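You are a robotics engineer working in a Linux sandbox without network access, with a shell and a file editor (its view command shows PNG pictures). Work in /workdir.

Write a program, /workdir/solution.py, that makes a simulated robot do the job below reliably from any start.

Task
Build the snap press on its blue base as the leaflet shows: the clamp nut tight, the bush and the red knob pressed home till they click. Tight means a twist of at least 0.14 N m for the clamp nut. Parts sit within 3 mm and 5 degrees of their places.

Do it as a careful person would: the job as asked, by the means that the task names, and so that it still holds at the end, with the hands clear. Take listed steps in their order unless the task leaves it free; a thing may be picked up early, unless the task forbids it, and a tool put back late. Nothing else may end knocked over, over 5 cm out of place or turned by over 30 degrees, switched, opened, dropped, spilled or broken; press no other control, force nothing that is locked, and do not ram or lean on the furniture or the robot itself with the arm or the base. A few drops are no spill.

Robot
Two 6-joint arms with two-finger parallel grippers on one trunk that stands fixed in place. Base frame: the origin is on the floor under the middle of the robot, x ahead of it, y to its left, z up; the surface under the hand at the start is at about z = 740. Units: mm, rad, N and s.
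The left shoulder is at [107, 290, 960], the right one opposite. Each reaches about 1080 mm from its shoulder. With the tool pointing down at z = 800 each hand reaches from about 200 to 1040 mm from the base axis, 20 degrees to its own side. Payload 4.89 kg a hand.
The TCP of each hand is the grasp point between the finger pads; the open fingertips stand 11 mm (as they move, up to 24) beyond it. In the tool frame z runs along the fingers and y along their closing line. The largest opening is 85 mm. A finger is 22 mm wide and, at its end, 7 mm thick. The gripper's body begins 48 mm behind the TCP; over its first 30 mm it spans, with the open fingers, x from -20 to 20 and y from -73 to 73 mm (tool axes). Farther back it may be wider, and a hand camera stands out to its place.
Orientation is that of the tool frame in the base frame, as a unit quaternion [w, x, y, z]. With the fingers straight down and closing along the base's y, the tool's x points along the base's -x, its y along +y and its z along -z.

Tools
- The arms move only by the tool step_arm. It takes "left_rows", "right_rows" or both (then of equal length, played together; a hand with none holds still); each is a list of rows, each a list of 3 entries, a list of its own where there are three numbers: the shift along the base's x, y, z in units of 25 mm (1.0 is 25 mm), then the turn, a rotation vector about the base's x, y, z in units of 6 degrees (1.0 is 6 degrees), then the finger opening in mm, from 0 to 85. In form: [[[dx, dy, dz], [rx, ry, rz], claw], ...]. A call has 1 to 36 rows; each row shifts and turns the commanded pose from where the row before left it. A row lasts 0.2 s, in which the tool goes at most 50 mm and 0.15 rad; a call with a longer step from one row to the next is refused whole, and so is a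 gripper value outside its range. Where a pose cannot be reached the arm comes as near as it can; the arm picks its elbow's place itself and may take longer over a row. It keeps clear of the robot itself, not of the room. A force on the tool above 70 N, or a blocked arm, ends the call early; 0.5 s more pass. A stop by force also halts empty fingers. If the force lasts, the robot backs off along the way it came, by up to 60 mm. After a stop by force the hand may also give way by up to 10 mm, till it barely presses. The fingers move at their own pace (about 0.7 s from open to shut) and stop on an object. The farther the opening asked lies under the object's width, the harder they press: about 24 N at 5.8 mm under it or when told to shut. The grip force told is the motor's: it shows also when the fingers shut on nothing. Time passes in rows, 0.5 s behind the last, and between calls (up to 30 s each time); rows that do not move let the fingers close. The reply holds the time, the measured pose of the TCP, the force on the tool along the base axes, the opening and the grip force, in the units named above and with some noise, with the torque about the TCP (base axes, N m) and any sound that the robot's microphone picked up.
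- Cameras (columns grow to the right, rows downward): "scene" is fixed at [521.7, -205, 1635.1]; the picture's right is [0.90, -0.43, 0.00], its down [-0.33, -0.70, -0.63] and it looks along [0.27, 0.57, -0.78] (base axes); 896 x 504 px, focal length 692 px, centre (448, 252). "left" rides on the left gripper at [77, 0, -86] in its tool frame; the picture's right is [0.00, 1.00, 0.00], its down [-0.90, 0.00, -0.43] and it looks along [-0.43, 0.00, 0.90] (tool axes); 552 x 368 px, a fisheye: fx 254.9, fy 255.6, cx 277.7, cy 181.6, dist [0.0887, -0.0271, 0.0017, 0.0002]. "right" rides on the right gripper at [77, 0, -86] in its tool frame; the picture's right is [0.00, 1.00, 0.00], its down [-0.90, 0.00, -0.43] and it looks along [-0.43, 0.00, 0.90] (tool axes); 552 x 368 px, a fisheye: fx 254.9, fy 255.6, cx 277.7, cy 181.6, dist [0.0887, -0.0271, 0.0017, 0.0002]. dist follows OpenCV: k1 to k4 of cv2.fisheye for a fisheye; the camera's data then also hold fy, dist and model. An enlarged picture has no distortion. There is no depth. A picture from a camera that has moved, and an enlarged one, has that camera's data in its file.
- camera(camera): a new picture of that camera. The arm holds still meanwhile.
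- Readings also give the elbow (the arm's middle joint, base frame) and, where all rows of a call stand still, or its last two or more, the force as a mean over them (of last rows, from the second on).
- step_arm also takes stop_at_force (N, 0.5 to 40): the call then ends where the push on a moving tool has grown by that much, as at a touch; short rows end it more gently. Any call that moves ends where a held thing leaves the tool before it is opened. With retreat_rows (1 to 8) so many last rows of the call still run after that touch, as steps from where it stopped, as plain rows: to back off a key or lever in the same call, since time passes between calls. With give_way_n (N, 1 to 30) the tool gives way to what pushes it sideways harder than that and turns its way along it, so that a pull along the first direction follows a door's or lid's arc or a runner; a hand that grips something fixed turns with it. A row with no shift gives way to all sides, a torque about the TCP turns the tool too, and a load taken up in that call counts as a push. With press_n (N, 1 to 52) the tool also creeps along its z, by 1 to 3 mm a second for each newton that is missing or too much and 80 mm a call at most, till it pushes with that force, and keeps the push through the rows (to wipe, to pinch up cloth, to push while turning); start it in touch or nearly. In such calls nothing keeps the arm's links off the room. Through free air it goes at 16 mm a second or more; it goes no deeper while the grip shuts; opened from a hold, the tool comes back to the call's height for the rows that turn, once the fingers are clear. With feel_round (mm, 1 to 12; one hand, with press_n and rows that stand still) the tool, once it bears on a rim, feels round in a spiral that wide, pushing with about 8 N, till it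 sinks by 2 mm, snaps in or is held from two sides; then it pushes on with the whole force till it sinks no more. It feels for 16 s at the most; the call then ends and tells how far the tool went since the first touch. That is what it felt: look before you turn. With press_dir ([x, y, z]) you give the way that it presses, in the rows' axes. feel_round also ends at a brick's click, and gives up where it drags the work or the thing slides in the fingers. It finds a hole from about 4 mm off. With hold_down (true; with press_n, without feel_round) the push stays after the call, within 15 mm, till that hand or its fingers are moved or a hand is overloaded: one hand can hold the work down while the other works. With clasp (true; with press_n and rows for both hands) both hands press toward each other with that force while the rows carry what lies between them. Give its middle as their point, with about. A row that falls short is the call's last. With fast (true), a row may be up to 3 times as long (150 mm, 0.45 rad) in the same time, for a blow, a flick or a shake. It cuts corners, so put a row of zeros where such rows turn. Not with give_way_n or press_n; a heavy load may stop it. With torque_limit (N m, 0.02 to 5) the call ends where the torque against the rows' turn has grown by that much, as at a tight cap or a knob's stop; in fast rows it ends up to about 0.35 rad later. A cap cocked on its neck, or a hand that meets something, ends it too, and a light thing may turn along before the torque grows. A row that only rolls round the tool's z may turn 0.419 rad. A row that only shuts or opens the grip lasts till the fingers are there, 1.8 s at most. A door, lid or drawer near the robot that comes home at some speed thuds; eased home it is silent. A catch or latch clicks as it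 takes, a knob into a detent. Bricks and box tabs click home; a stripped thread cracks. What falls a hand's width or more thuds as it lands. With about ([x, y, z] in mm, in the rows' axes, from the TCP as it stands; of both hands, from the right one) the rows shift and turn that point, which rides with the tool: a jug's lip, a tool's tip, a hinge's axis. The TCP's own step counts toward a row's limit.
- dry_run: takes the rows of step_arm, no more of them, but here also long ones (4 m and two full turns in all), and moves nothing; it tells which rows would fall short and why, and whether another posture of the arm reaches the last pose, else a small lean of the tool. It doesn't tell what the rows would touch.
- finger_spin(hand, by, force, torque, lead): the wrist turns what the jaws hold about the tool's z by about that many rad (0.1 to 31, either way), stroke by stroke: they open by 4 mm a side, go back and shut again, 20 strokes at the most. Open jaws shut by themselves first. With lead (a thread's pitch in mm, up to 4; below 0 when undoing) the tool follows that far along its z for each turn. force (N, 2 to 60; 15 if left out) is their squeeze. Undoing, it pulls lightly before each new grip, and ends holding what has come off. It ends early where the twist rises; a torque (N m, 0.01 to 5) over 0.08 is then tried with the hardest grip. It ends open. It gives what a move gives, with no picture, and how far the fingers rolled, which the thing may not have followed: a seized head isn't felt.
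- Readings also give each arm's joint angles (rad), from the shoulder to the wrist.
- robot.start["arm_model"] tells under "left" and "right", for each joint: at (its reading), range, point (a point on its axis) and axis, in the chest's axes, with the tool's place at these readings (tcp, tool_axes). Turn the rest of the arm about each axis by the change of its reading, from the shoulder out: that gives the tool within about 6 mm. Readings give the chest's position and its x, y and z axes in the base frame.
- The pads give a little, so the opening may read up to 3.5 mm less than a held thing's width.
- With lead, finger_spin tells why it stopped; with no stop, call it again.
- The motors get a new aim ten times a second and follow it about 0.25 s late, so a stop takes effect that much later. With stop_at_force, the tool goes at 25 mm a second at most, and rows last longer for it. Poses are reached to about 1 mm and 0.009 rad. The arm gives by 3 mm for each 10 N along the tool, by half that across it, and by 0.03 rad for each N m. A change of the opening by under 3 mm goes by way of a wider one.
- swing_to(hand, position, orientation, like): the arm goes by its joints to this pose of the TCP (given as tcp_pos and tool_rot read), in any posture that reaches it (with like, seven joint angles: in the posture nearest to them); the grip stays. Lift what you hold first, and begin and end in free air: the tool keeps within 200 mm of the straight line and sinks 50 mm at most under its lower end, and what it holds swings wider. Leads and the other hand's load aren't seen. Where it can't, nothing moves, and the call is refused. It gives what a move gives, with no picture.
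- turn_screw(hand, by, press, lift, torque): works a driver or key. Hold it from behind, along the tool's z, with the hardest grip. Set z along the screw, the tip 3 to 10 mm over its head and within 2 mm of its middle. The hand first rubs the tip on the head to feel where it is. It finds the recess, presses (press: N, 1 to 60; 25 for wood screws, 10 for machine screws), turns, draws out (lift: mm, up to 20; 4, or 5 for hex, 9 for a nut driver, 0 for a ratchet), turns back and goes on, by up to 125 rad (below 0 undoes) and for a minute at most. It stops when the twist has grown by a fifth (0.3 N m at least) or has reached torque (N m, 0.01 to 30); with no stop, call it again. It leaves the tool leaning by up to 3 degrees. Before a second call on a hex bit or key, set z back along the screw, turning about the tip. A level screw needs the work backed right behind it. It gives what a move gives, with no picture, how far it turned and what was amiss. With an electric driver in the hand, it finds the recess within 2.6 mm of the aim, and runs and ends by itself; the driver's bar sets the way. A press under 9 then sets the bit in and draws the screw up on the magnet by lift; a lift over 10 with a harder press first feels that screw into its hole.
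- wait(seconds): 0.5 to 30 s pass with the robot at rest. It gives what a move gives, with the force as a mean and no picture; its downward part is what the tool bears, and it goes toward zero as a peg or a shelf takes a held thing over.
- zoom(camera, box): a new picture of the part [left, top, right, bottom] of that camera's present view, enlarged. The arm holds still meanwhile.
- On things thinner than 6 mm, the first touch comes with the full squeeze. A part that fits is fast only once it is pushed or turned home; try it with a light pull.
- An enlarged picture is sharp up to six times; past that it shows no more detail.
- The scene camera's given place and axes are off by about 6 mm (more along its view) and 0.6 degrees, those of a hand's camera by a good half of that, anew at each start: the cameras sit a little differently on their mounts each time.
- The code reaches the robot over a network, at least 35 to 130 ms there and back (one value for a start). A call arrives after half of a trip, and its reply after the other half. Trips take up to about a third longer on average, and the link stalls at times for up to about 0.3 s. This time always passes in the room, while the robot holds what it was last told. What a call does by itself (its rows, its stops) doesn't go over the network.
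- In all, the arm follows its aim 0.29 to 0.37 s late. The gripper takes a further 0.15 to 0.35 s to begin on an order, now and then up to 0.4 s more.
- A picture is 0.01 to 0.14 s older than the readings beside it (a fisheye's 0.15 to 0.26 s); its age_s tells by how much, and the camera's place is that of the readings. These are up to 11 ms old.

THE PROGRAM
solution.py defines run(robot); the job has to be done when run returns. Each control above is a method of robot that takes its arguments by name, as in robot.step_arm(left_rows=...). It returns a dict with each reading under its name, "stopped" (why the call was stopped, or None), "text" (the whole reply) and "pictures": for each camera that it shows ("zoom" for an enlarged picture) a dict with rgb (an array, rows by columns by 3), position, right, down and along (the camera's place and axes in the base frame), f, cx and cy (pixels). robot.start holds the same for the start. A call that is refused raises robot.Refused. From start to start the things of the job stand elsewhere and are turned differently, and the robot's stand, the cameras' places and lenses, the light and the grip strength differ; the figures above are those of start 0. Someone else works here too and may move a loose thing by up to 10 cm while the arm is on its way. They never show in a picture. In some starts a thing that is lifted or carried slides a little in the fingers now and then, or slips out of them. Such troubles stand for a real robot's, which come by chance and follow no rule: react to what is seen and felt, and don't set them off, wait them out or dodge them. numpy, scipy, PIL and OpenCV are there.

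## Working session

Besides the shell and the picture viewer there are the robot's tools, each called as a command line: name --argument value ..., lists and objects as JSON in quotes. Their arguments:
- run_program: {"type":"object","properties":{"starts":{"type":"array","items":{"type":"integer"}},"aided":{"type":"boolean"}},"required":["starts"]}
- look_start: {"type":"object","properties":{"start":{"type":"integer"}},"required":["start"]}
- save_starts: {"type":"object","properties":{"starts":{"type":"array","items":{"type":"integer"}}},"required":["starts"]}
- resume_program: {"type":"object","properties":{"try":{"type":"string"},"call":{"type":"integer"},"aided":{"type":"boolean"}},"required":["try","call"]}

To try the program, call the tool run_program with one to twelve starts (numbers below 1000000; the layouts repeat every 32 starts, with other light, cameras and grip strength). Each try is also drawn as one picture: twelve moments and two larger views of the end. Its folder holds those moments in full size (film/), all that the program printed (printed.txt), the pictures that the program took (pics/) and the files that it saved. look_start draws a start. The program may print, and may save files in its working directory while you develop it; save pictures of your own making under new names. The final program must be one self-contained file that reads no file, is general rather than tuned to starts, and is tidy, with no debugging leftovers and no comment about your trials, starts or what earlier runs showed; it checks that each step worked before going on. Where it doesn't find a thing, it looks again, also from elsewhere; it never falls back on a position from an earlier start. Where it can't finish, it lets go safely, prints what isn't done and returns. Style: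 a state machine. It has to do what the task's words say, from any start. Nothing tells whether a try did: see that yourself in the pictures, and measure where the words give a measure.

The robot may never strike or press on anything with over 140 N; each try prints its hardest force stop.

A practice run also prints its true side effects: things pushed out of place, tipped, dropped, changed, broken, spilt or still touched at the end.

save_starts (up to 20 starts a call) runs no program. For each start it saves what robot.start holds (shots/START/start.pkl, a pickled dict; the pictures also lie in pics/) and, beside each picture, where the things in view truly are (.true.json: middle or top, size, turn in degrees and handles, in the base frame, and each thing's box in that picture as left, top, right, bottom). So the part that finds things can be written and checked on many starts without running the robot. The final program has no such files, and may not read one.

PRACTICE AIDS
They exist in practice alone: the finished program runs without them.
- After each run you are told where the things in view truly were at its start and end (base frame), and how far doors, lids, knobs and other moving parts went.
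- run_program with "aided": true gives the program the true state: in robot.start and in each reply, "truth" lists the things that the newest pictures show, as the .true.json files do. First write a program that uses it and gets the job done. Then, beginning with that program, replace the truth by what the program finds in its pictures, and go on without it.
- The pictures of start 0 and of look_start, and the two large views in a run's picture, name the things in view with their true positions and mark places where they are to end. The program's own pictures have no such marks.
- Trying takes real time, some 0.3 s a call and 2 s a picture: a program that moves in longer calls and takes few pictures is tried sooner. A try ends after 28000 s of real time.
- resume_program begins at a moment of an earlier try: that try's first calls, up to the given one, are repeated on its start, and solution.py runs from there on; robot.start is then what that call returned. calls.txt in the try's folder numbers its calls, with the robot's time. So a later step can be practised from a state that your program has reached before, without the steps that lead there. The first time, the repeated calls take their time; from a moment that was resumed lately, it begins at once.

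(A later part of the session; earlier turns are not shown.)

```bash
cd /workdir && cat src/30_room.py src/40_arm.py src/60_plan.py
```

```text
# --------------------------------------------------------------------------- the arm's body and the room

AXIS_AT, SHOULDER_HEIGHT = np.array([60.0, 420.0]), 960.0
UPPER_ARM, FOREARM, SIDE_STEP, WRIST_LINK, TOOL_LENGTH = 425.0, 392.0, 134.0, 100.0, 242.0
ROLL_LIMIT = 2.9
CAMERA_AT = np.array([77.0, 0.0, -86.0])
WIDE = 85.0
ARM_RADII = np.array([42, 44, 56, 56, 50, 62, 52, 52, 75.0])
ARM_MARGIN, HAND_MARGIN = 11.0, 4.0  # from walls
LOOSE_MARGIN, FIXED_MARGIN = 2.5, 0.5
CLUTTER_RADIUS, CLUTTER_HEIGHT = 7.0, 40.0


def fingertip(opening):
    """How far the fingertips stand beyond the TCP."""
    return 24 - 57.15 + math.sqrt(57.15 ** 2 - (opening / 2 - 5.5) ** 2)


def hand_balls(opening):
    """The gripper as balls (x, y, z, radius) in the tool frame: those of the fingers, and the rest."""
    side, tip, share = opening / 2, fingertip(opening), (opening - 20) / 65
    inner, outer = np.array([side + 8, tip - 44]), np.array([side + 27, tip - 50])
    knuckle, root = np.array([59 + 4 * share, -72 - 20 * share]), np.array([13, -77])
    finger = [(x, side + 3.5, tip - back, 3.5) for x in (-7.5, 0, 7.5) for back in (3.5, 10, 16, 22, 28, 34)]
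    finger += [(x, side + y, tip - 1, 1) for x in (-9.5, 9.5) for y in (1, 6)]
    finger += [(x, side + 9, tip - back, 4.5) for x in (-3, 3) for back in (11, 19, 27, 35)]
    links = [(x, *at, 8) for x in (-12, 0, 12) for at in np.linspace(inner, root, 4)]
    links += [(x, *at, 9) for x in (-6, 6) for at in np.linspace(inner, outer, 3)[1:]]
    links += [(x, *at, 9) for x in (-6, 6) for at in np.linspace(outer, knuckle, 4)[1:]]
    links += [(0, 14, -69, 21), (0, 28, -84, 21), (0, 48, -88, 15), (-42, 8, -98, 21)]
    body = [(0, 0, -112, 41), (82, 0, -100, 24), (55, 0, -118, 17), (-42, 0, -118, 22)]
    mirror = np.array([1, -1, 1, 1])
    return np.vstack([finger, finger * mirror]), np.vstack([links, links * mirror, body])


def arm_posture(tools, spare=0):
    """For tool poses: the centres of the arm's balls, the last joint's angle, and what is in reach."""
    along = tools[..., :3, 2]
    wrist = tools[..., :3, 3] - TOOL_LENGTH * along
    plan = wrist[..., :2] - AXIS_AT
    turn = np.arctan2(plan[..., 1], plan[..., 0]) + np.arcsin(np.minimum(SIDE_STEP / length(plan), 1))
    ahead = np.stack([np.cos(turn), np.sin(turn), 0 * turn], -1)
    across = np.cross(Z, ahead)
    link = unit(np.cross(along, across))
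    bend = wrist - WRIST_LINK * link
    end = bend + SIDE_STEP * across
    shoulder = np.array([*AXIS_AT, SHOULDER_HEIGHT])
    span = length(end - shoulder)
    lift = np.arccos(np.clip((span ** 2 + UPPER_ARM ** 2 - FOREARM ** 2) / (2 * span * UPPER_ARM), -1, 1))
    line = unit(end - shoulder)
    elbow = shoulder + UPPER_ARM * (np.cos(lift)[..., None] * line + np.sin(lift)[..., None] * np.cross(line, across))
    roll = np.arctan2(np.sum(np.cross(link, tools[..., :3, 0]) * along, -1), -np.sum(link * tools[..., :3, 0], -1))
    reachable = ((span < UPPER_ARM + FOREARM - 12 - spare) & (span > 200) & (np.sum((end - shoulder) * ahead, -1) > 110)
                 & (np.abs(roll) < ROLL_LIMIT - spare / 30) & (np.abs(np.sum(along * across, -1)) < 0.9))
    balls = [wrist + 95 * along, wrist + 50 * along, wrist, bend, (bend + end) / 2, end,
             (2 * end + elbow) / 3, (end + 2 * elbow) / 3, elbow]
    return np.stack(balls, -2), roll, reachable


class Room:
    """What is known of the table, its bounds and the things on it."""

    def __init__(self):
        self.table = 740.0
        self.front = self.right = -math.inf
        self.walls = []     # convex bodies, each a list of faces: (point, outward normal)
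        self.things = {}    # shape: pose
        self.fixed = {BASE}
        self.clutter = np.zeros((0, 2))

    def wall_distance(self, points):
        distances = [np.max([(points - at) @ normal for at, normal in faces], 0) for faces in self.walls]
        return np.min(distances + [np.full(points.shape[:-1], 1e3)], 0)

    def on_table(self, points, margin):
        return ((self.wall_distance(points) > margin) & (points[..., 0] > self.front + margin)
                & (points[..., 1] > self.right))

    def gaps(self, centres, radii, things):
        """For each set of balls, its least gap to the given things, less their margins."""
        gaps = np.full(centres.shape[:-1], 60.0)
        radii = np.broadcast_to(radii, gaps.shape)
        for shape, pose in things.items():
            near = length(centres - point(pose, shape.middle)) - radii < shape.reach + 30
            found = shape.distance(apply(inverse(pose), centres[near])) - radii[near]
            gaps[near] = np.minimum(gaps[near], found - (FIXED_MARGIN if shape in self.fixed else LOOSE_MARGIN))
        return gaps.min(-1)

    def clutter_gaps(self, centres, radii):
        gaps = np.full(centres.shape[:-1], 60.0)
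        radii = np.broadcast_to(radii, gaps.shape)
        over = centres[..., 2] - self.table - CLUTTER_HEIGHT
        low = over - radii < 20
        if len(self.clutter) and low.any():
            aside = cKDTree(self.clutter).query(centres[low][:, :2])[0] - CLUTTER_RADIUS
            gaps[low] = np.hypot(np.maximum(aside, 0), np.maximum(over[low], 0)) - radii[low]
        return gaps.min(-1)

    def without(self, shape):
        return {other: pose for other, pose in self.things.items() if other is not shape}

    def allows(self, tools, balls, spare=0):
        """Which tool poses are in reach with the arm and the hand clear of the table and the walls."""
        arm, _, allowed = arm_posture(tools, spare)
        for centres, radii, floor, margin in ((arm, ARM_RADII, 15, ARM_MARGIN + spare),
                                              (apply(tools, balls[:, :3]), balls[:, 3], 1.2, HAND_MARGIN + spare / 2)):
            allowed &= (self.wall_distance(centres) - radii).min(-1) > margin
            allowed &= (centres[..., 2] - radii).min(-1) > self.table + floor
        return allowed

    def tool_gaps(self, tools, balls, things):
        """The gaps of the hand and the arm to things and to clutter."""
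        centres = np.concatenate([apply(tools, balls[:, :3]), arm_posture(tools)[0]], -2)
        radii = np.concatenate([balls[:, 3], ARM_RADII + 8])
        return self.gaps(centres, radii, things), self.clutter_gaps(centres, radii)

    def floors(self):
        """Heights on which a loose part may lie, each with the thing that makes it, if any."""
        floors = [(self.table, None), (self.table + PLATE_TOP, BASE)]
        floors += [(self.things[shape][2, 3] + shape.height, shape) for shape in (HEAD, BLOCK) if shape in self.things]
        return [(height, shape) for height, shape in floors if shape is None or shape in self.things]

    def free_spots(self, shape, near):
        """Places on the table where a part can be set down and gripped again, the best first."""
        steps = np.arange(-240, 241, 20.0)
        spots = self.things[BASE][:3, 3] + np.stack(np.meshgrid(steps, steps, [15.0]), -1).reshape(-1, 3)
        upright = frame(spots, tool_axes(0))
        spots = spots[self.on_table(spots, 90) & self.allows(moved(upright, 25 * Y), hand_balls(WIDE)[1])]
        radius = np.array([shape.reach + 20])
        room = np.minimum(self.gaps(spots[:, None], radius, self.without(shape)),
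                          self.clutter_gaps(spots[:, None], radius))
        worth = np.minimum(room, 28) - 0.04 * length(spots - near)
        return [spots[k, :2] for k in np.argsort(-worth) if room[k] > -8]


# --------------------------------------------------------------------------- moving

ROW_SHIFT, ROW_TURN = 28.0, 0.12
TOUCH = 3.0


class Setback(Exception):
    """A move or a check did not go as planned."""


def glide(poses, roll_turns=0):
    """Even rows through tool poses; lean and yaw are blended apart, so that the yaw can go the long way."""
    marks = np.array([[*pose[:3, 3], yaw, *lean] for pose in poses for yaw, lean in [yaw_and_lean(pose[:3, :3])]])
    marks[:, 3] = np.unwrap(marks[:, 3])
    marks[len(marks) // 2:, 3] += math.tau * roll_turns
    rows = []
    for start, end in zip(marks, marks[1:]):
        change = end - start
        count = math.ceil(max(length(change[:3]) / ROW_SHIFT, (abs(change[3]) + length(change[4:])) / ROW_TURN, 1e-3))
        rows += [frame(mark[:3], tool_axes(mark[3], mark[4:])) for mark in np.linspace(start, end, count + 1)[1:]]
    return np.array(rows)


class Arm:
    """The left arm. Rows are relative to the commanded pose, so that pose is tracked here."""

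    def __init__(self, robot, room):
        self.robot, self.room = robot, room
        self.reply = robot.start
        self.command = self.pose
        self.opening = WIDE
        self.held = None
        self.width = 0       # that of the held part, across the jaws
        self.in_hand = None  # the held part's pose in the tool frame
        self.clicks = 0      # snap fits heard to take, less those heard to let go

    @property
    def pose(self):
        w, *vector = self.reply["left_tool_rot"]
        return frame(self.reply["left_tcp_pos"], Rotation.from_quat([*vector, w]).as_matrix())

    @property
    def gap(self):
        return self.reply["left_finger_gap"]

    @property
    def part(self):
        return self.pose @ self.in_hand

    @property
    def gripping(self):
        return self.width - 4 < self.gap < self.width + 2

    def still_pinches(self):
        """Gives the fingers time to shut, and tells whether anything is left between them."""
        self.note(self.robot.wait(seconds=0.7))
        return self.opening == 0 and self.gap > 4

    def note(self, reply):
        self.reply = reply
        heard = " ".join(line for line in reply["text"].split("\n") if line.startswith("heard"))
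        self.clicks = max(self.clicks + heard.count("snap") + heard.count("click") - heard.count("pop"), 0)

    def play(self, poses, still=0, **options):
        """Runs one row for each pose; tells whether a touch ended them."""
        poses = [*poses, *[poses[-1]] * still]
        for first in range(0, len(poses), 36):
            start, batch = self.command, poses[first:first + 36]
            rows = [[list((b[:3, 3] - a[:3, 3]) / 25), list(rotvec(b[:3, :3] @ a[:3, :3].T) / (6 * DEG)), self.opening]
                    for a, b in zip([start, *batch], batch)]
            self.note(self.robot.step_arm(left_rows=rows, **options))
            stopped = self.reply["stopped"] or ""
            touched = "stop_at_force" in options and "as was asked" in stopped
            if touched:
                way = unit(batch[-1][:3, 3] - start[:3, 3])
                self.command = moved(start, way * ((self.pose[:3, 3] - start[:3, 3]) @ way))
            elif stopped or "press_n" in options or "out of reach" in self.reply["text"]:
                self.command = self.pose
            else:
                self.command = batch[-1]
            if self.held and not self.gripping:
                raise Setback(f"the {self.held.name} left the fingers")
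            if touched:
                return True
            if stopped and "press_n" not in options:
                raise Setback(stopped)
        return False

    def go(self, pose, still=0):
        self.play(glide([self.command, pose]), still)

    def rise(self, by):
        """Goes straight up, as far of the way as the arm reaches."""
        tries = moved(self.command, np.linspace(by, 0, 6)[:, None] * Z)
        self.go(tries[np.argmax(arm_posture(tries)[2])])

    def settle(self, pose, at=(0, 0, 0), counted=(1, 1, 1)):
        """Goes to a pose and takes out the error that the joints' friction leaves at a point of the tool."""
        self.go(pose, still=1)
        for _ in range(4):
            error = (point(pose, at) - point(self.pose, at)) * counted
            if length(error) < 0.45:
                break
            self.go(moved(self.command, 0.6 * error))

    def probe(self, shift, force=TOUCH, pace=5.0):
        """Moves along a straight line till something pushes back; tells whether it did."""
        shares = np.linspace(0, 1, math.ceil(length(shift) / pace) + 1)[1:]
        return self.play(moved(self.command, shares[:, None] * shift), stop_at_force=force)

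    def lower_to(self, height, force=TOUCH, pace=5.0):
        return self.probe(min(height - self.pose[2, 3], -0.1) * Z, force, pace)

    def feel_down(self, force, width):
        self.play([self.command], still=1, press_n=force, feel_round=width, press_dir=[0, 0, -1])

    def set_fingers(self, opening):
        self.opening = opening
        self.play([self.command])

    def let_go(self, opening):
        self.held = None
        self.set_fingers(opening)

    def load(self):
        """Points that fill the held part, in the tool frame."""
        low, high = self.held.points.min(0), self.held.points.max(0)
        grid = np.stack(np.meshgrid(*[np.linspace(a, b, int((b - a) / 8) + 2) for a, b in zip(low, high)]), -1)
        grid = grid.reshape(-1, 3)
        return apply(self.in_hand, grid[self.held.distance(grid) < 3])

    def lift_clear(self, up=Z):
        """Lifts the held part till it is out of whatever it stands in or on."""
        heights = np.arange(0, 110, 2.0)
        swept = apply(moved(self.pose, np.outer(heights, up)), self.load())
        caught = self.room.gaps(swept, 0, self.room.without(self.held)) < 1
        if self.probe(max(heights[caught].max(initial=0) + 10, 30) * up, force=14):
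            raise Setback(f"the {self.held.name} is caught on something")

    def route(self, goal):
        """The lowest arched way to a pose that keeps clear of the room, or None."""
        room, start = self.room, self.command
        hand = np.vstack(hand_balls(self.width if self.held else self.opening))
        balls = np.vstack([hand, np.pad(self.load(), ((0, 0), (0, 1)))]) if self.held else hand
        things = room.without(self.held)
        ends = np.minimum(*room.tool_gaps(np.array([start, goal]), balls, things))
        low, high = sorted((start[2, 3], goal[2, 3]))
        heights = [high + lift for lift in (0, 25, 55, 90, 140, 200)]
        arches = [(start[2, 3], goal[2, 3], 0), ((low + high) / 2, high, 0), *[(h, h, 0) for h in heights]]
        arches += [(h, h, back) for back in (50, 120) for h in heights[1::2]]
        for first, second, back in arches:
            tops = [moved(end, max(h - end[2, 3], 0) * Z - back * unit(X + Y))
                    for end, h in ((start, first), (goal, second))]
            for turns in (0, 1, -1):
                rows = glide([start, *tops, goal], turns)
                if np.abs(np.diff(arm_posture(np.array([start, *rows]))[1])).max() > 1:
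                    continue
                tried = np.concatenate([rows, frame((rows[1:, :3, 3] + rows[:-1, :3, 3]) / 2, rows[1:, :3, :3])])
                away = np.array([length(tried[:, :3, 3] - end[:3, 3]) for end in (start, goal)])
                needed = np.minimum((ends[:, None] - 1 + 0.15 * away).min(0), 14)
                allowed = room.allows(tried, hand) | (away[0] < 30)
                if allowed.all() and (np.minimum(*room.tool_gaps(tried, balls, things)) >= needed).all():
                    return rows
        return None

    def travel(self, goal, still=0):
        rows = self.route(goal)
        if rows is None:
            raise Setback("there is no clear way for the arm")
        self.play(rows, still)


# --------------------------------------------------------------------------- choosing grips

PLAY, LEAST_PLAY = 14.0, 7.0  # how much wider than a part the fingers open
MOST_LEAN = 62 * DEG
HEAD_GRIPS = {-16.0: 0.0, 8.0: 1.0, -38.0: 1.0, 34.0: 2.5}  # places along the head, and their costs
CANTS = np.array([0, 5, -5, 10, -10, 16, -16]) * DEG       # how far the fingers may tip the head as they shut


def grips(shape):
    """Tool poses in a part's frame whose pads close on its band, with their costs."""
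    tip, (_, links) = fingertip(shape.width), hand_balls(shape.width)
    band = np.linspace(*shape.band, 15)[:, None] * Z
    choices = [(pitch, depth, side, 0, 0.06 * abs(side)) for pitch in np.arange(-170, 181, 10) * DEG
               for depth in (-3, 0.8, 2, 3.2, 4.5, 6, 8, 11) for side in (0, -3.5, 3.5, -6, 6, -8.5, 8.5)]
    if not shape.is_round:
        choices = [(*choice[:3], *place) for choice in choices if not choice[2] for place in HEAD_GRIPS.items()]
    pitch, depth, side, along, costs = np.array(choices).T
    tools = frame(band.mean(0), rotation(pitch[:, None] * Y) @ DOWN) @ frame(-np.outer(side, X) - np.outer(tip - depth, Z))
    on_pad = apply(inverse(tools), band)
    touching = ((np.abs(on_pad[..., 0]) < 10.3) & (on_pad[..., 2] < tip - 0.3)).mean(1)
    tools = moved(tools, np.outer(along, X))
    free = (shape.distance(apply(tools, links[:, :3])) - links[:, 3]).min(1) > 1
    usable = free & (touching * np.ptp(shape.band) > 4.3)
    return tools[usable], (costs + 4 * (1 - touching) + np.exp(-depth / 4))[usable]


def endwise_grips(shape):
    """Tool poses in a round part's frame that close on its two ends, with their costs."""
    axes = np.column_stack([np.cross(Z, -X), Z, -X])
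    depths = np.array([7, 3, -1])
    return frame(shape.middle + np.outer(fingertip(shape.height) - depths, X), axes), np.exp(-depths / 4)


def alike(shape, pose):
    """The poses in which a part, or its grip, is the same as in the given one."""
    if shape.is_round and abs(pose[2, 2]) < 0.98:
        pose = pose @ spin(heading(pose[2, :2]))
    poses = pose @ spin(circle(24 if shape.is_round else 1))
    if shape.reversible and pose[2, 2] < 0.5:
        poses = np.concatenate([poses, poses @ frame(2 * shape.middle, rotation(math.pi * Y))])
    return poses


def stance_costs(room, shape, tools, width, play, headroom, most_lean=MOST_LEAN):
    """The cost of taking or leaving a part with each of these tool poses; infinite where it cannot be done."""
    flat = tools.reshape(-1, 4, 4)
    lean = angle_between(flat[:, :3, 2], -Z)
    shut, ajar = (np.vstack(hand_balls(opening)) for opening in (width, width + play))
    checks = [(shut, 0), (ajar, 0), (ajar, 20), (ajar, headroom)]
    left = np.flatnonzero(lean < most_lean + 0.01)
    for balls, height in checks[:2] + checks[3:]:
        left = left[room.allows(moved(flat[left], height * Z), balls, spare=5)]
    gaps, clutter = np.min([room.tool_gaps(moved(flat[left], height * Z), balls, room.without(shape))
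                            for balls, height in checks[:3]], 0)
    costs = np.full(len(flat), math.inf)
    costs[left] = np.where(gaps > 0, (lean[left] / (30 * DEG)) ** 2 + 1.5 * np.exp(-gaps.clip(0) / 5)
                           + 5 * np.exp(-clutter.clip(-3) / 3) + 0.1 * arm_posture(flat[left])[1] ** 2, math.inf)
    return costs.reshape(tools.shape[:-2])


@dataclass
class Move:
    """A part taken with one tool pose and brought to a goal: its seat, or a spot on the table."""
    shape: Shape
    width: float
    play: float
    tool: np.ndarray
    in_hand: np.ndarray
    goal: np.ndarray
    to_seat: bool


class Planner:
    """Chooses how to take one part from where it lies or, once it is held, where to leave it."""

    def __init__(self, room, shape, arm, play=PLAY, endwise=False):
        self.room, self.shape, self.play = room, shape, play
        if arm.held:
            self.width, self.pose, self.grips = arm.width, arm.part, inverse(arm.in_hand)[None]
            self.tools, self.costs = arm.command[None, None], np.zeros((1, 1))
            return
        self.width, self.pose = shape.height if endwise else shape.width, room.things[shape]
        self.grips, costs = endwise_grips(shape) if endwise else grips(shape)
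        poses = alike(shape, self.pose)
        if not shape.is_round:
            self.grips = np.concatenate([self.grips, self.grips @ spin(math.pi)])
            costs = np.tile(costs, 2) + 25 * np.abs(CANTS)[:, None]
            poses = np.array([nudged(self.pose, point(self.pose, shape.middle),
                                     np.r_[abs(cant) * shape.width / 2 * Z, cant * self.pose[:3, 0]]) for cant in CANTS])
        self.tools = poses[:, None] @ self.grips
        likeness = np.sum(self.tools[..., :3, :3] * arm.command[:3, :3], (-1, -2))
        turning = np.arccos(np.clip((likeness - 1) / 2, -1, 1))
        self.costs = stance_costs(room, shape, self.tools, self.width, play, 45) + costs + 0.25 * np.sqrt(turning)

    def to(self, goals, headroom, most_lean, to_seat):
        costs = self.costs[:1] if to_seat and not self.shape.is_round else self.costs
        usable = np.flatnonzero(np.isfinite(costs.min(0)))
        if not len(usable):
            return None
        leaving = stance_costs(self.room, self.shape, goals[:, None] @ self.grips[usable],
                               self.width, PLAY, headroom, most_lean)
        totals = costs[:, usable].min(0) + 1.3 * leaving.min(0)
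        if not np.isfinite(totals).any():
            return None
        k = np.argmin(totals)
        tool = self.tools[np.argmin(costs[:, usable[k]]), usable[k]]
        goal = goals[np.argmin(leaving[:, k])]
        return Move(self.shape, self.width, self.play, tool, inverse(self.grips[usable[k]]), goal, to_seat)

    def to_table(self):
        """A move to a free spot, on which the part ends as nearly upright as can be."""
        shape, room = self.shape, self.room
        spots = room.free_spots(shape, self.pose[:3, 3])[:9:4]
        for tilt in sorted(shape.rests + shape.tips):
            for spot in spots:
                poses = np.array([shape.resting(spot, room.table, yaw, tilt) for yaw in circle(12)])
                if tilt:
                    poses = np.concatenate([poses, poses @ spin(math.pi)])
                move = self.to(poses, 30, MOST_LEAN, False)
                if move:
                    return move
        return None
```

```bash
cd /workdir && cat src/50_eye.py
```

```text
# --------------------------------------------------------------------------- looking

CLEAR_SIGHT = unit(np.array([-0.3, 0, 0.95]))  # tool frame: a line of sight that passes over the fingers
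COLOURS = ("blue", "wood", "red", "gold", "black", "steel")
LOOSE = (HEAD, BLOCK, KNOB, BUSH, SPRING, SPACER, NUT, DIE, RAM)
CARRIERS = (BASE, HEAD, BLOCK)  # what a loose part may lie on
RECOGNISED, NAMED, CERTAIN = 0.42, 0.48, 0.6
LEAFLET_LEAN, LEAFLET_DEPTH = 0.7, 170.0


def colour_masks(view, table):
    """Masks of the kit's colours, judged against the table's own tone."""
    light, red, blue = np.moveaxis(view.tone - table, -1, 0)
    hue, strength = np.arctan2(blue, red) / DEG, np.hypot(red, blue)
    masks = {"blue": (hue > 72) & (strength > 0.25),
             "wood": (hue > -50) & (hue < -12) & (strength > 0.3),
             "red": (hue > -12) & (hue < 30) & (strength > 0.6),
             "gold": (hue > -125) & (hue < -50) & (strength > 0.28),
             "black": (light < -0.75) & (strength < 0.35),
             "steel": (hue > -12) & (hue < 72) & (strength > 0.15) & (strength < 0.6) & (light > -0.75)}
    masks["glare"] = view.rgb.min(-1) > 215
    return {name: mask & ~view.blocked for name, mask in masks.items()}


def tinted(shape, masks):
    """The pixels that could belong to a part: those of its colour and, on metal, highlights."""
    return masks[shape.colour] | (masks["glare"] & (shape.colour in ("gold", "steel")))


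def morph(mask, operation, size):
    kernel = cv2.getStructuringElement(cv2.MORPH_ELLIPSE, (size, size))
    return cv2.morphologyEx(mask.astype(np.uint8), operation, kernel) > 0


@dataclass
class Blob:
    """A patch of one colour, laid out on a level plane."""
    colour: str
    pixels: np.ndarray
    places: np.ndarray
    area: float

    @property
    def middle(self):
        return self.places.mean(0)

    @property
    def yaw(self):
        return heading(np.linalg.eigh(np.cov(self.places[:, :2].T))[1][:, 1])

    def could_be(self, shape):
        """Whether its size suits a part; steel mirrors the table, and so shows less of itself."""
        return (0.05 if self.colour == "steel" else 0.4) < self.area / (shape.reach * min(shape.reach, 25)) < 6


def find_blobs(view, colour, mask, height):
    """The patches of a mask, the largest first."""
    count, labels = cv2.connectedComponents(morph(morph(mask, cv2.MORPH_CLOSE, 5), cv2.MORPH_OPEN, 3).astype(np.uint8))
    blobs = []
    for label in range(1, count):
        pixels = np.argwhere(labels == label)[:, ::-1]
        places = view.ground(pixels, height)
        blobs.append(Blob(colour, pixels, places, len(pixels) / view.scale(places.mean(0)) ** 2))
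    return sorted([blob for blob in blobs if blob.area > 45], key=lambda blob: -blob.area)


def loose_twists(shape, pose):
    """How a part that lies on something may be off from where it is believed."""
    tilt = angle_between(pose[:3, 2], Z) / DEG
    settled = min(abs(tilt - rest) for rest in shape.rests) < 3
    height, sway = (0.3, 0.003) if settled else (1.0, 0.05)
    if shape is RAM and tilt < 10:
        height, sway = 0.3, 0.02
    turns = [sway * X, sway * Y] + ([] if shape.is_round and abs(pose[2, 2]) > 0.99 else [0.1 * Z])
    return freedoms([4 * X, 4 * Y, height * Z], turns)


def yaws_for(shape, blob, tilt, step):
    """The headings worth trying for a part at a tilt; a long part lies along its blob."""
    if shape.is_round and (tilt % 180 == 0 or shape.reach < 45 or tilt < 35):
        return circle(max(round(24 * math.sin(tilt * DEG)), 1))
    return blob.yaw + np.add.outer([0, math.pi], np.arange(-24, 25, step) * DEG).ravel()


class Eye:
    """The hand camera, and what it can learn of the room."""

    def __init__(self, robot, arm, room):
        self.robot, self.arm, self.room = robot, arm, room
        self.lens = View(robot.start["pictures"]["left"])
        self.to_carrier = arm.pose[:3, :3].T @ self.lens.pose[:3, :3]
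        self.mount = inverse(frame(arm.pose[:3, 3], self.lens.pose[:3, :3])) @ self.lens.pose
        self.table_tone = None
        self.overviews = []
        self.ratings = {}

    def develop(self, picture):
        view, tool = View(picture), self.arm.pose
        view.carrier = frame(tool[:3, 3], view.pose[:3, :3])
        view.pose, view.things = view.carrier @ self.mount, self.room.things
        if not self.arm.held:
            balls = np.vstack(hand_balls(np.clip(self.arm.gap, 0, WIDE)))[:-4]
            view.block(apply(tool, balls[:, :3]), balls[:, 3] + 3)
        return view

    def wide(self):
        view = self.develop(self.robot.camera(camera="left")["pictures"]["left"])
        tones = view.tone[~view.blocked & (view.rays(view.grid)[..., 2] < -0.75)]
        if self.table_tone is not None:
            tones = tones[length((tones - self.table_tone)[:, 1:]) < 0.1]
        if len(tones) > 3000:
            self.table_tone = np.median(tones, 0)
        return view

    def close(self, centre, radius):
        """An enlarged picture of a ball of the room."""
        self.lens.pose = self.arm.pose @ frame(axes=self.to_carrier) @ self.mount
        half = float(np.clip(1.1 * radius * self.lens.scale(centre), 31, min(self.lens.size) / 2))
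        u, v = np.clip(self.lens.project(centre), half, self.lens.size - half)
        return self.develop(self.robot.zoom(camera="left", box=[u - half, v - half, u + half, v + half])["pictures"]["zoom"])

    def viewpoint(self, target, distance, axes):
        return frame(target - axes @ (CAMERA_AT + distance * CLEAR_SIGHT), axes)

    def look_at(self, target, distance, yaw=None):
        """Brings the camera over a place, by preference with the given yaw; tells whether it could."""
        yaw = yaw_and_lean(self.arm.command[:3, :3])[0] if yaw is None else yaw
        leans = [(0, 0)] + [lean * DEG * np.array([math.cos(a), math.sin(a)]) for lean in (18, 32) for a in circle(8)]
        choices = [(turn, lean, far) for turn in wrap(circle(12)) for lean in leans for far in (0, 60)]
        tools = np.array([self.viewpoint(target, distance + far, tool_axes(yaw + turn, lean))
                          for turn, lean, far in choices])
        costs = np.array([0.5 * abs(turn) + 1.5 * length(np.array(lean)) + far / 100 for turn, lean, far in choices])
        costs += 3 * np.maximum(angle_between(tools[:, :3, :3] @ CLEAR_SIGHT, -Z) - 20 * DEG, 0)
        return self.visit(tools[np.argsort(costs)])

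    def visit(self, tools):
        """Goes to the first of these tool poses that has room round it and a way to it."""
        balls = np.vstack(hand_balls(self.arm.opening))
        roomy = self.room.allows(tools, balls) & (np.minimum(*self.room.tool_gaps(tools, balls, self.room.things)) > 14)
        for tool in tools[roomy][:5]:
            rows = self.arm.route(tool)
            if rows is not None:
                self.arm.play(rows, still=2)
                return True
        return False

    def map_bounds(self):
        """Finds the table's front edge, the wall beside it and the leaning leaflet in the overviews."""
        room, step = self.room, 4.0
        xs, ys = np.arange(100, 1200, step), np.arange(-100, 900, step)
        cells = np.stack(np.meshgrid(xs, ys, [room.table], indexing="ij"), -1)[:, :, 0]
        seen, bare = np.zeros((2, len(xs), len(ys)), bool)
        for view in self.overviews:
            pixels = view.project(cells)
            shown = view.shows(pixels)
            seen |= shown
            bare |= shown & (length((view.pick(view.tone, pixels) - self.table_tone)[..., 1:]) < 0.11)
        plain = morph(bare, cv2.MORPH_OPEN, 3)
        _, labels = cv2.connectedComponents(plain.astype(np.uint8))
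        bare = labels == np.argmax(np.bincount(labels[labels > 0]))

        def ends(bare, seen, along, across):
            """Where each row of table cells is seen to end."""
            last = bare.shape[1] - 1 - np.argmax(bare[:, ::-1], 1)
            beyond = seen[np.arange(len(bare)), np.minimum(last + 3, bare.shape[1] - 1)]
            good = beyond & (bare.sum(1) > 30)
            return across[good], along[last[good]]

        _, sides = ends(bare, seen, ys, xs)
        if len(sides) < 20:
            raise Setback("the table's edge is not to be seen")
        wall = np.median(sides) + 5
        middle = (ys > wall - 450) & (ys < wall - 130)
        _, fronts = ends(bare.T[middle, ::-1], seen.T[middle, ::-1], xs[::-1], ys[middle])
        at, backs = ends(bare.T[middle], seen.T[middle], xs, ys[middle])
        if len(backs) < 15:
            raise Setback("the leaflet is not to be seen")
        slope = np.clip(theilslopes(backs, at)[0], -0.2, 0.2)
        foot = np.median(backs - slope * at)
        behind = xs[:, None] - foot - slope * ys
        past_it = ys[((plain & (behind > 16) & (behind < 60)).sum(0) > 4) & (ys < wall - 400)]
        corner = past_it.max() - 6 if len(past_it) else ys[0]
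        room.front, room.right = (np.median(fronts) if len(fronts) > 10 else xs[0]), wall - 620
        leaflet = [(np.array([foot, 0, room.table]), unit(np.array([-1, slope, LEAFLET_LEAN]))), (corner * Y, -Y)]
        room.walls = [[(wall * Y, -Y)], leaflet, [((foot + LEAFLET_DEPTH) * X, -X)]]

    def restings(self, shape, blob, wide):
        """Groups of poses in which a part could rest on a floor so as to make a blob."""
        for floor, carrier in self.room.floors():
            for tilt in shape.rests if carrier is not shape else ():
                height = point(shape.resting((0, 0), floor, 0, tilt), shape.middle)[2]
                place = wide.ground(blob.pixels.mean(0), height)
                below = np.array([*place[:2], floor - 2])
                if not carrier or carrier.distance(point(inverse(self.room.things[carrier]), below)) < 3:
                    yield [shape.resting(place, floor, yaw, tilt) for yaw in yaws_for(shape, blob, tilt, 4)]

    def leanings(self, shape, blob, wide):
        """Groups of poses in which a part could lean on something, or hang on it, so as to make a blob."""
        room = self.room
        tilts = np.arange(0, 91 if shape.reversible else 181, 15) if shape.is_round else np.arange(-36, 37, 12)
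        rolls = [0] if shape.is_round else np.arange(-26, 27, 13)
        axes = np.array([rotation(yaw * Z) @ rotation(tilt * DEG * Y) @ rotation(roll * DEG * X)
                         for tilt in tilts for roll in rolls for yaw in yaws_for(shape, blob, tilt, 6)])
        for height in room.table + np.arange(10, 165, 10):
            poses = frame(wide.ground(blob.pixels.mean(0), height) - axes @ shape.middle, axes)
            body = apply(poses, shape.points[::3])
            over = body[..., 2].min(1) - room.table
            gaps = room.gaps(body, 0, room.without(shape))
            yield poses[(over > -6) & (gaps > -9) & ((over < 6) | (gaps < 10))]

    def recognise(self, shape, groups, blob, wide, view, twists=None):
        """The best of some groups of poses, once fitted to a blob's enlarged picture, with its rating."""
        tries = [fit for group in groups
                 for fit in best([slide(shape, pose, view, 8 + shape.reach / 5) for pose in group], 2)]
        windows = np.geomspace(max(shape.reach / 22, 1.6), 0.5, 7)
        poses = [refine(shape, pose, [view], loose_twists(shape, pose) if twists is None else twists, windows=windows)
                 for _, pose in best(tries, 6)]
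        return best([(0.0, None)] + [(self.rating(shape, pose, blob, wide, view), pose) for pose in poses])[0]

    def rating(self, shape, pose, blob, wide, view):
        covered = wide.pick(wide.silhouette(shape, pose, grow=2.5), blob.pixels).mean()
        inside = view.silhouette(shape, pose) & ~view.blocked
        coloured = tinted(shape, colour_masks(view, self.table_tone))
        filled = coloured[inside].mean() if inside.any() else 0
        rating = support(shape, pose, view) * math.sqrt(covered) * min(outline(shape, pose, view).seen / 0.6, 1)
        upright = pose[2, 2] > 0
        if shape is HEAD:  # its label is on top
            blank = view.pick(coloured, view.project(apply(pose, loop((14, 5), 0, HEAD.height * upright)))).mean()
            rating *= 1 - 0.5 * (blank if upright else 1 - blank)
        if shape is DIE and abs(pose[2, 2]) > 0.9:  # its top is plain, its foot has a bore
            face = np.vstack([ring(radius, DIE.height * upright) for radius in (1.5, 3, 4.5)])
            plain = view.pick(view.tone[..., 0], view.project(apply(pose, face))).std() < 0.11
            rating *= 1 if plain == upright else 0.5
        return rating * min(filled / (0.15 if shape.colour == "steel" else 0.6), 1)

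    def known(self, wide, colour=None):
        """The pixels that known things account for. On a carrier, another colour is still unexplained."""
        things = {FITTINGS: self.room.things[BASE], **self.room.things}
        return np.any([wide.silhouette(shape, pose, grow=3) for shape, pose in things.items()
                       if shape not in CARRIERS or colour in (None, shape.colour)], 0)

    def forget_gone(self, wide, good, masks):
        """Forgets the loose things whose places are seen to be bare."""
        for shape, pose in list(self.room.things.items()):
            if shape in self.room.fixed or shape is RAM and BLOCK in self.room.things and pose[2, 2] > 0.9:
                continue
            inside = wide.silhouette(shape, pose)
            plain = inside & good
            for other, place in self.room.without(shape).items():
                if other is not BASE:
                    plain &= ~wide.silhouette(other, place)
            if plain.sum() > 0.8 * inside.sum() > 0 and outline(shape, pose, wide).seen > 0.8:
                if (masks[shape.colour] | masks["glare"])[plain].mean() < (0.04 if shape.colour == "steel" else 0.2):
                    trace("gone", shape, masks[shape.colour][plain].mean())
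                    self.forget(shape)

    def forget(self, shape):
        self.room.things.pop(shape, None)
        if shape is BLOCK and RAM not in self.room.fixed:
            self.forget(RAM)

    def table_view(self):
        """A wide picture, its colour masks, and the pixels that show the near part of the table."""
        wide = self.wide()
        ground = wide.ground(wide.grid, self.room.table)
        sight = ground - wide.eye
        good = self.room.on_table(ground, 9) & ~wide.blocked & (length(sight) < 560) & (unit(sight)[..., 2] < -0.55)
        return wide, colour_masks(wide, self.table_tone), good

    def new_blobs(self, wide, colour, mask):
        return find_blobs(wide, colour, mask & ~self.known(wide, colour), self.room.table + 12)

    def scan(self):
        """Takes a picture, names the things in it that are new or have moved, notes the rest as clutter."""
        room, (wide, masks, good) = self.room, self.table_view()
        self.forget_gone(wide, good, masks)
        for colour in COLOURS:
            for blob in self.new_blobs(wide, colour, masks[colour] & good):
                self.identify(blob, wide)
            if colour == BLOCK.colour and BLOCK in room.things and RAM not in room.things:
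                self.find_standing_ram(wide)
        coloured = np.any([mask for colour, mask in masks.items() if colour != "black"], 0)
        rest = morph(coloured & good & ~self.known(wide), cv2.MORPH_OPEN, 5)
        old = wide.project(np.column_stack([room.clutter, np.full(len(room.clutter), room.table + 10)]))
        new = wide.ground(np.argwhere(rest)[:, ::-1], room.table + 10)[:, :2]
        room.clutter = np.vstack([room.clutter[~(wide.shows(old) & wide.pick(good, old))],
                                  np.unique(np.round(new / 6) * 6, axis=0)])
        return wide

    def identify(self, blob, wide):
        room = self.room
        doubt = {shape: self.ratings[shape] if shape in room.things else NAMED for shape in LOOSE
                 if shape.colour == blob.colour and shape not in room.fixed and blob.could_be(shape)}
        shapes = [shape for shape in doubt if doubt[shape] < CERTAIN]
        if not shapes:
            return
        view = self.close(blob.middle, 1.2 * max(shape.reach for shape in shapes) + 14)
        rating, pose, shape = best([(*self.recognise(shape, self.restings(shape, blob, wide), blob, wide, view), shape)
                                    for shape in shapes])[0]
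        trace("identify", blob.colour, blob.middle, blob.area, shape, pose, rating)
        if rating > doubt[shape]:
            room.things[shape], self.ratings[shape] = pose, rating

    def hunt(self, shape):
        """Looks for a part at any tilt and height; a find has to hold from two more sides.

        Over the blue base, the head shows by its pale label.
        """
        wide, masks, good = self.table_view()
        blobs = [blob for colour in [shape.colour] + ["steel"] * (shape is HEAD)
                 for blob in self.new_blobs(wide, colour, masks[colour] & good) if blob.could_be(shape)]
        twists, fits = freedoms(4 * np.eye(3), 0.1 * np.eye(3)), []
        for blob in blobs[:4]:
            view = self.close(blob.middle, 1.7 * shape.reach + 20)
            fits.append(self.recognise(shape, self.leanings(shape, blob, wide), blob, wide, view, twists))
            trace("hunt", blob.colour, blob.middle, blob.area, shape, fits[-1][1], fits[-1][0])
        for rating, pose in best(fits, 2):
            if rating > RECOGNISED and shape not in self.room.things:
                self.room.things[shape] = pose
                self.ratings[shape], self.room.things[shape] = self.measure(shape, pose, np.arange(-9, 10, 3))
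                if self.ratings[shape] < NAMED:
                    self.forget(shape)

    def find_standing_ram(self, wide):
        guess = frame(point(self.room.things[BLOCK], RAM_AT))
        if not wide.shows(wide.project(apply(guess, ring(14, COLLAR_TOP)))).all():
            return
        view = self.close(point(guess, RAM.middle + 15 * Z), 50)
        pose = refine(RAM, slide(RAM, guess, view, 7)[1], [view], freedoms([X, Y], [0.02 * X, 0.02 * Y]), pivot=20 * Z)
        trace("ram", pose, support(RAM, pose, view))
        if support(RAM, pose, view) > RECOGNISED:
            self.room.things[RAM], self.ratings[RAM] = pose, CERTAIN

    def confirm(self, shape):
        """Fits a loose part anew from where the camera is; tells whether it is still there."""
        guess = self.room.things[shape]
        view = self.close(point(guess, shape.middle), shape.reach + 14)
        turns = [0] if shape.is_round and abs(guess[2, 2]) > 0.97 else np.arange(-12, 13, 3) * DEG
        pivot = point(guess, shape.middle)
        _, pose = best([slide(shape, nudged(guess, pivot, np.r_[0, 0, 0, turn * Z]), view, 8) for turn in turns])[0]
        pose = refine(shape, pose, [view], loose_twists(shape, pose))
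        rating = support(shape, pose, view)
        trace("confirm", shape, pose, rating, pose[:3, 3] - guess[:3, 3])
        if rating > RECOGNISED:
            self.room.things[shape], self.ratings[shape] = pose, max(rating, CERTAIN)
        return rating > RECOGNISED

    def check_hold(self, spread=9):
        """Finds how the held part sits in the fingers now.

        One picture tells depth poorly, so the part is taken to have slid straight down at most,
        unless a swing, or a shift in any direction between the pads, fits clearly better.
        """
        arm = self.arm
        shape, tool, guess = arm.held, arm.pose, arm.part
        pad = np.array([0, 0, np.mean(shape.band)])
        pad[0] = point(inverse(guess), point(tool, (0, 0, fingertip(arm.width) - 8)))[0] * (not shape.is_round)
        view = self.close(point(guess, shape.middle), shape.reach + spread + 5)
        view.things = {}
        closing = tool[:3, 1]
        level = unit(np.cross(closing, Z))
        up = np.cross(level, closing)
        swung = [nudged(guess, point(guess, pad), np.r_[0, 0, 0, swing * closing])
                 for swing in np.arange(-30, 31, 2 if shape.reach > 45 else 5) * DEG]
        models = [([guess], [up], [], 0.0), (swung, [up], [0.1 * closing], 0.05),
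                  (swung, [up, level], [0.1 * closing], 0.11)]
        fits = []
        for starts, ways, turns, doubt in models:
            twists = freedoms([0.15 * closing] + [2 * way for way in ways], turns)
            for _, start in [(0, guess)] + best([slide(shape, start, view, spread, ways) for start in starts], 2):
                pose = refine(shape, start, [view], twists, pad)
                far = 0.004 * length(point(pose, pad) - point(guess, pad)) + 0.1 * angle_between(pose[:3, 2], guess[:3, 2])
                fits.append((support(shape, pose, view) - doubt - far, pose))
        rating, pose = best(fits)[0]
        trace("in hand", shape, pose, rating, "level/closing/up", (point(pose, pad) - point(guess, pad)) @ np.array([level, closing, up]).T, "swing", rotvec(pose[:3, :3] @ guess[:3, :3].T) @ closing / DEG, np.array([f[0] for f in fits]))
        if rating > 0.3:
            arm.in_hand = inverse(tool) @ pose

    def measure(self, shape, guess, heights=(0,)):
        """Fits a part on the press from two sides, at some heights over its guessed pose; gives rating and pose."""
        views, centre = [], point(guess, shape.middle + np.mean(heights) * Z)
        yaw = yaw_and_lean(self.arm.command[:3, :3])[0]
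        for turn in (0, -math.copysign(1.7, yaw)):
            if self.look_at(centre, 190, yaw + turn):
                views.append(self.close(centre, shape.reach + np.ptp(heights) / 2 + 12))
        if not views:
            raise Setback("the press cannot be looked at")
        twists = freedoms([3 * X, 3 * Y, 3 * Z], [0.03 * X, 0.03 * Y] + [0.03 * Z] * (not shape.is_round))
        tries = [slide(shape, moved(guess, height * Z), views[0], 3) for height in heights]
        poses = [refine(shape, pose, views, twists) for pose in [guess] + [pose for _, pose in best(tries, 3)]]
        rating, pose = best([(np.mean([support(shape, pose, view) for view in views]), pose) for pose in poses])[0]
        trace("measure", shape, pose, rating, "off", pose[:3, 3] - guess[:3, 3])
        return rating, pose

    def find_base(self):
        """Tries the large blue patches, whole and with whatever narrow touches them taken off."""
        wide, height = self.overviews[-1], self.room.table + PLATE_TOP
        ground = wide.ground(wide.grid, height)
        blue = binary_fill_holes(colour_masks(wide, self.table_tone)["blue"] & self.room.on_table(ground, 15))
        broad = morph(blue, cv2.MORPH_OPEN, int(54 * wide.scale(ground[tuple(wide.size[::-1] // 2)])))
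        twists, fits = freedoms([4 * X, 4 * Y, 2 * Z], [0.1 * Z]), [(0.0, None)]
        for blob in find_blobs(wide, "blue", blue, height)[:2] + find_blobs(wide, "blue", broad, height)[:2]:
            if best(fits)[0][0] < NAMED:
                view = self.close(blob.middle, 125)
                fits.append(self.recognise(BASE, self.restings(BASE, blob, wide), blob, wide, view, twists))
                trace("base", blob.middle, blob.area, fits[-1][1], fits[-1][0])
        rating, pose = best(fits)[0]
        if rating < 0.3:
            raise Setback("the base is not to be seen")
        self.room.things[BASE] = pose

    def calibrate(self):
        """Finds the camera's true mount and the base's true pose from views all round the base."""
        room, views = self.room, []
        stances = [(0, 0, 0), (0, 25, 0), (60, 0, 0), (110, 0, 22), (130, 0, 0), (0, -22, 0),
                   (-60, 0, 0), (-90, 0, 30), (-140, 0, 0)]
        target = point(room.things[BASE], 25 * Z)
        for yaw, *lean in stances:
            axes = tool_axes(yaw * DEG, np.array(lean) * DEG)
            if self.visit(np.array([self.viewpoint(target, distance, axes) for distance in (260, 300)])):
                views.append(self.close(target, 105))
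        marks = np.array([*[screw.mean(0) for screw in SCREWS], (*PIN_AT, PIN_TOP), (*COLUMN_AT, STUD_TOP)])
        for spread in (12, 2, 1):
            base, sightings = room.things[BASE], []
            for view in views:
                view.pose = view.carrier @ self.mount
                pose = refine(BASE, slide(BASE, base, view, spread)[1], [view],
                              freedoms([3 * X, 3 * Y, 3 * Z], [0.005 * X, 0.005 * Y, 0.02 * Z]),
                              windows=np.linspace(1 + spread / 8, 0.6, 5))
                if support(BASE, pose, view) > 0.35:
                    sightings.append((view, view.project(apply(pose, marks))))
            if len(sightings) < 4:
                raise Setback("the base is not seen clearly enough")
            self.mount, room.things[BASE] = adjust_mount(self.mount, base, marks, sightings)
        room.table = room.things[BASE][2, 3]
        for view in self.overviews:
            view.pose = view.carrier @ self.mount
        self.map_bounds()


def adjust_mount(mount, base, marks, sightings):
    """The camera mount and base pose with which marks on the base fall where they were seen."""
    def unpack(x):
        return mount @ frame(x[:3], rotation(x[3:6] / 200)), moved(base, x[6:9]) @ spin(x[9] / 100)

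    def misses(x):
        new_mount, new_base = unpack(x)
        for view, _ in sightings:
            view.pose = view.carrier @ new_mount
        return np.concatenate([0.05 * x] + [(view.project(apply(new_base, marks)) - pixels).ravel()
                                            for view, pixels in sightings])

    fit = least_squares(misses, np.zeros(10), loss="soft_l1", f_scale=0.7)
    trace("adjust", fit.x, np.sqrt(np.mean(fit.fun ** 2)))
    return unpack(fit.x)
```

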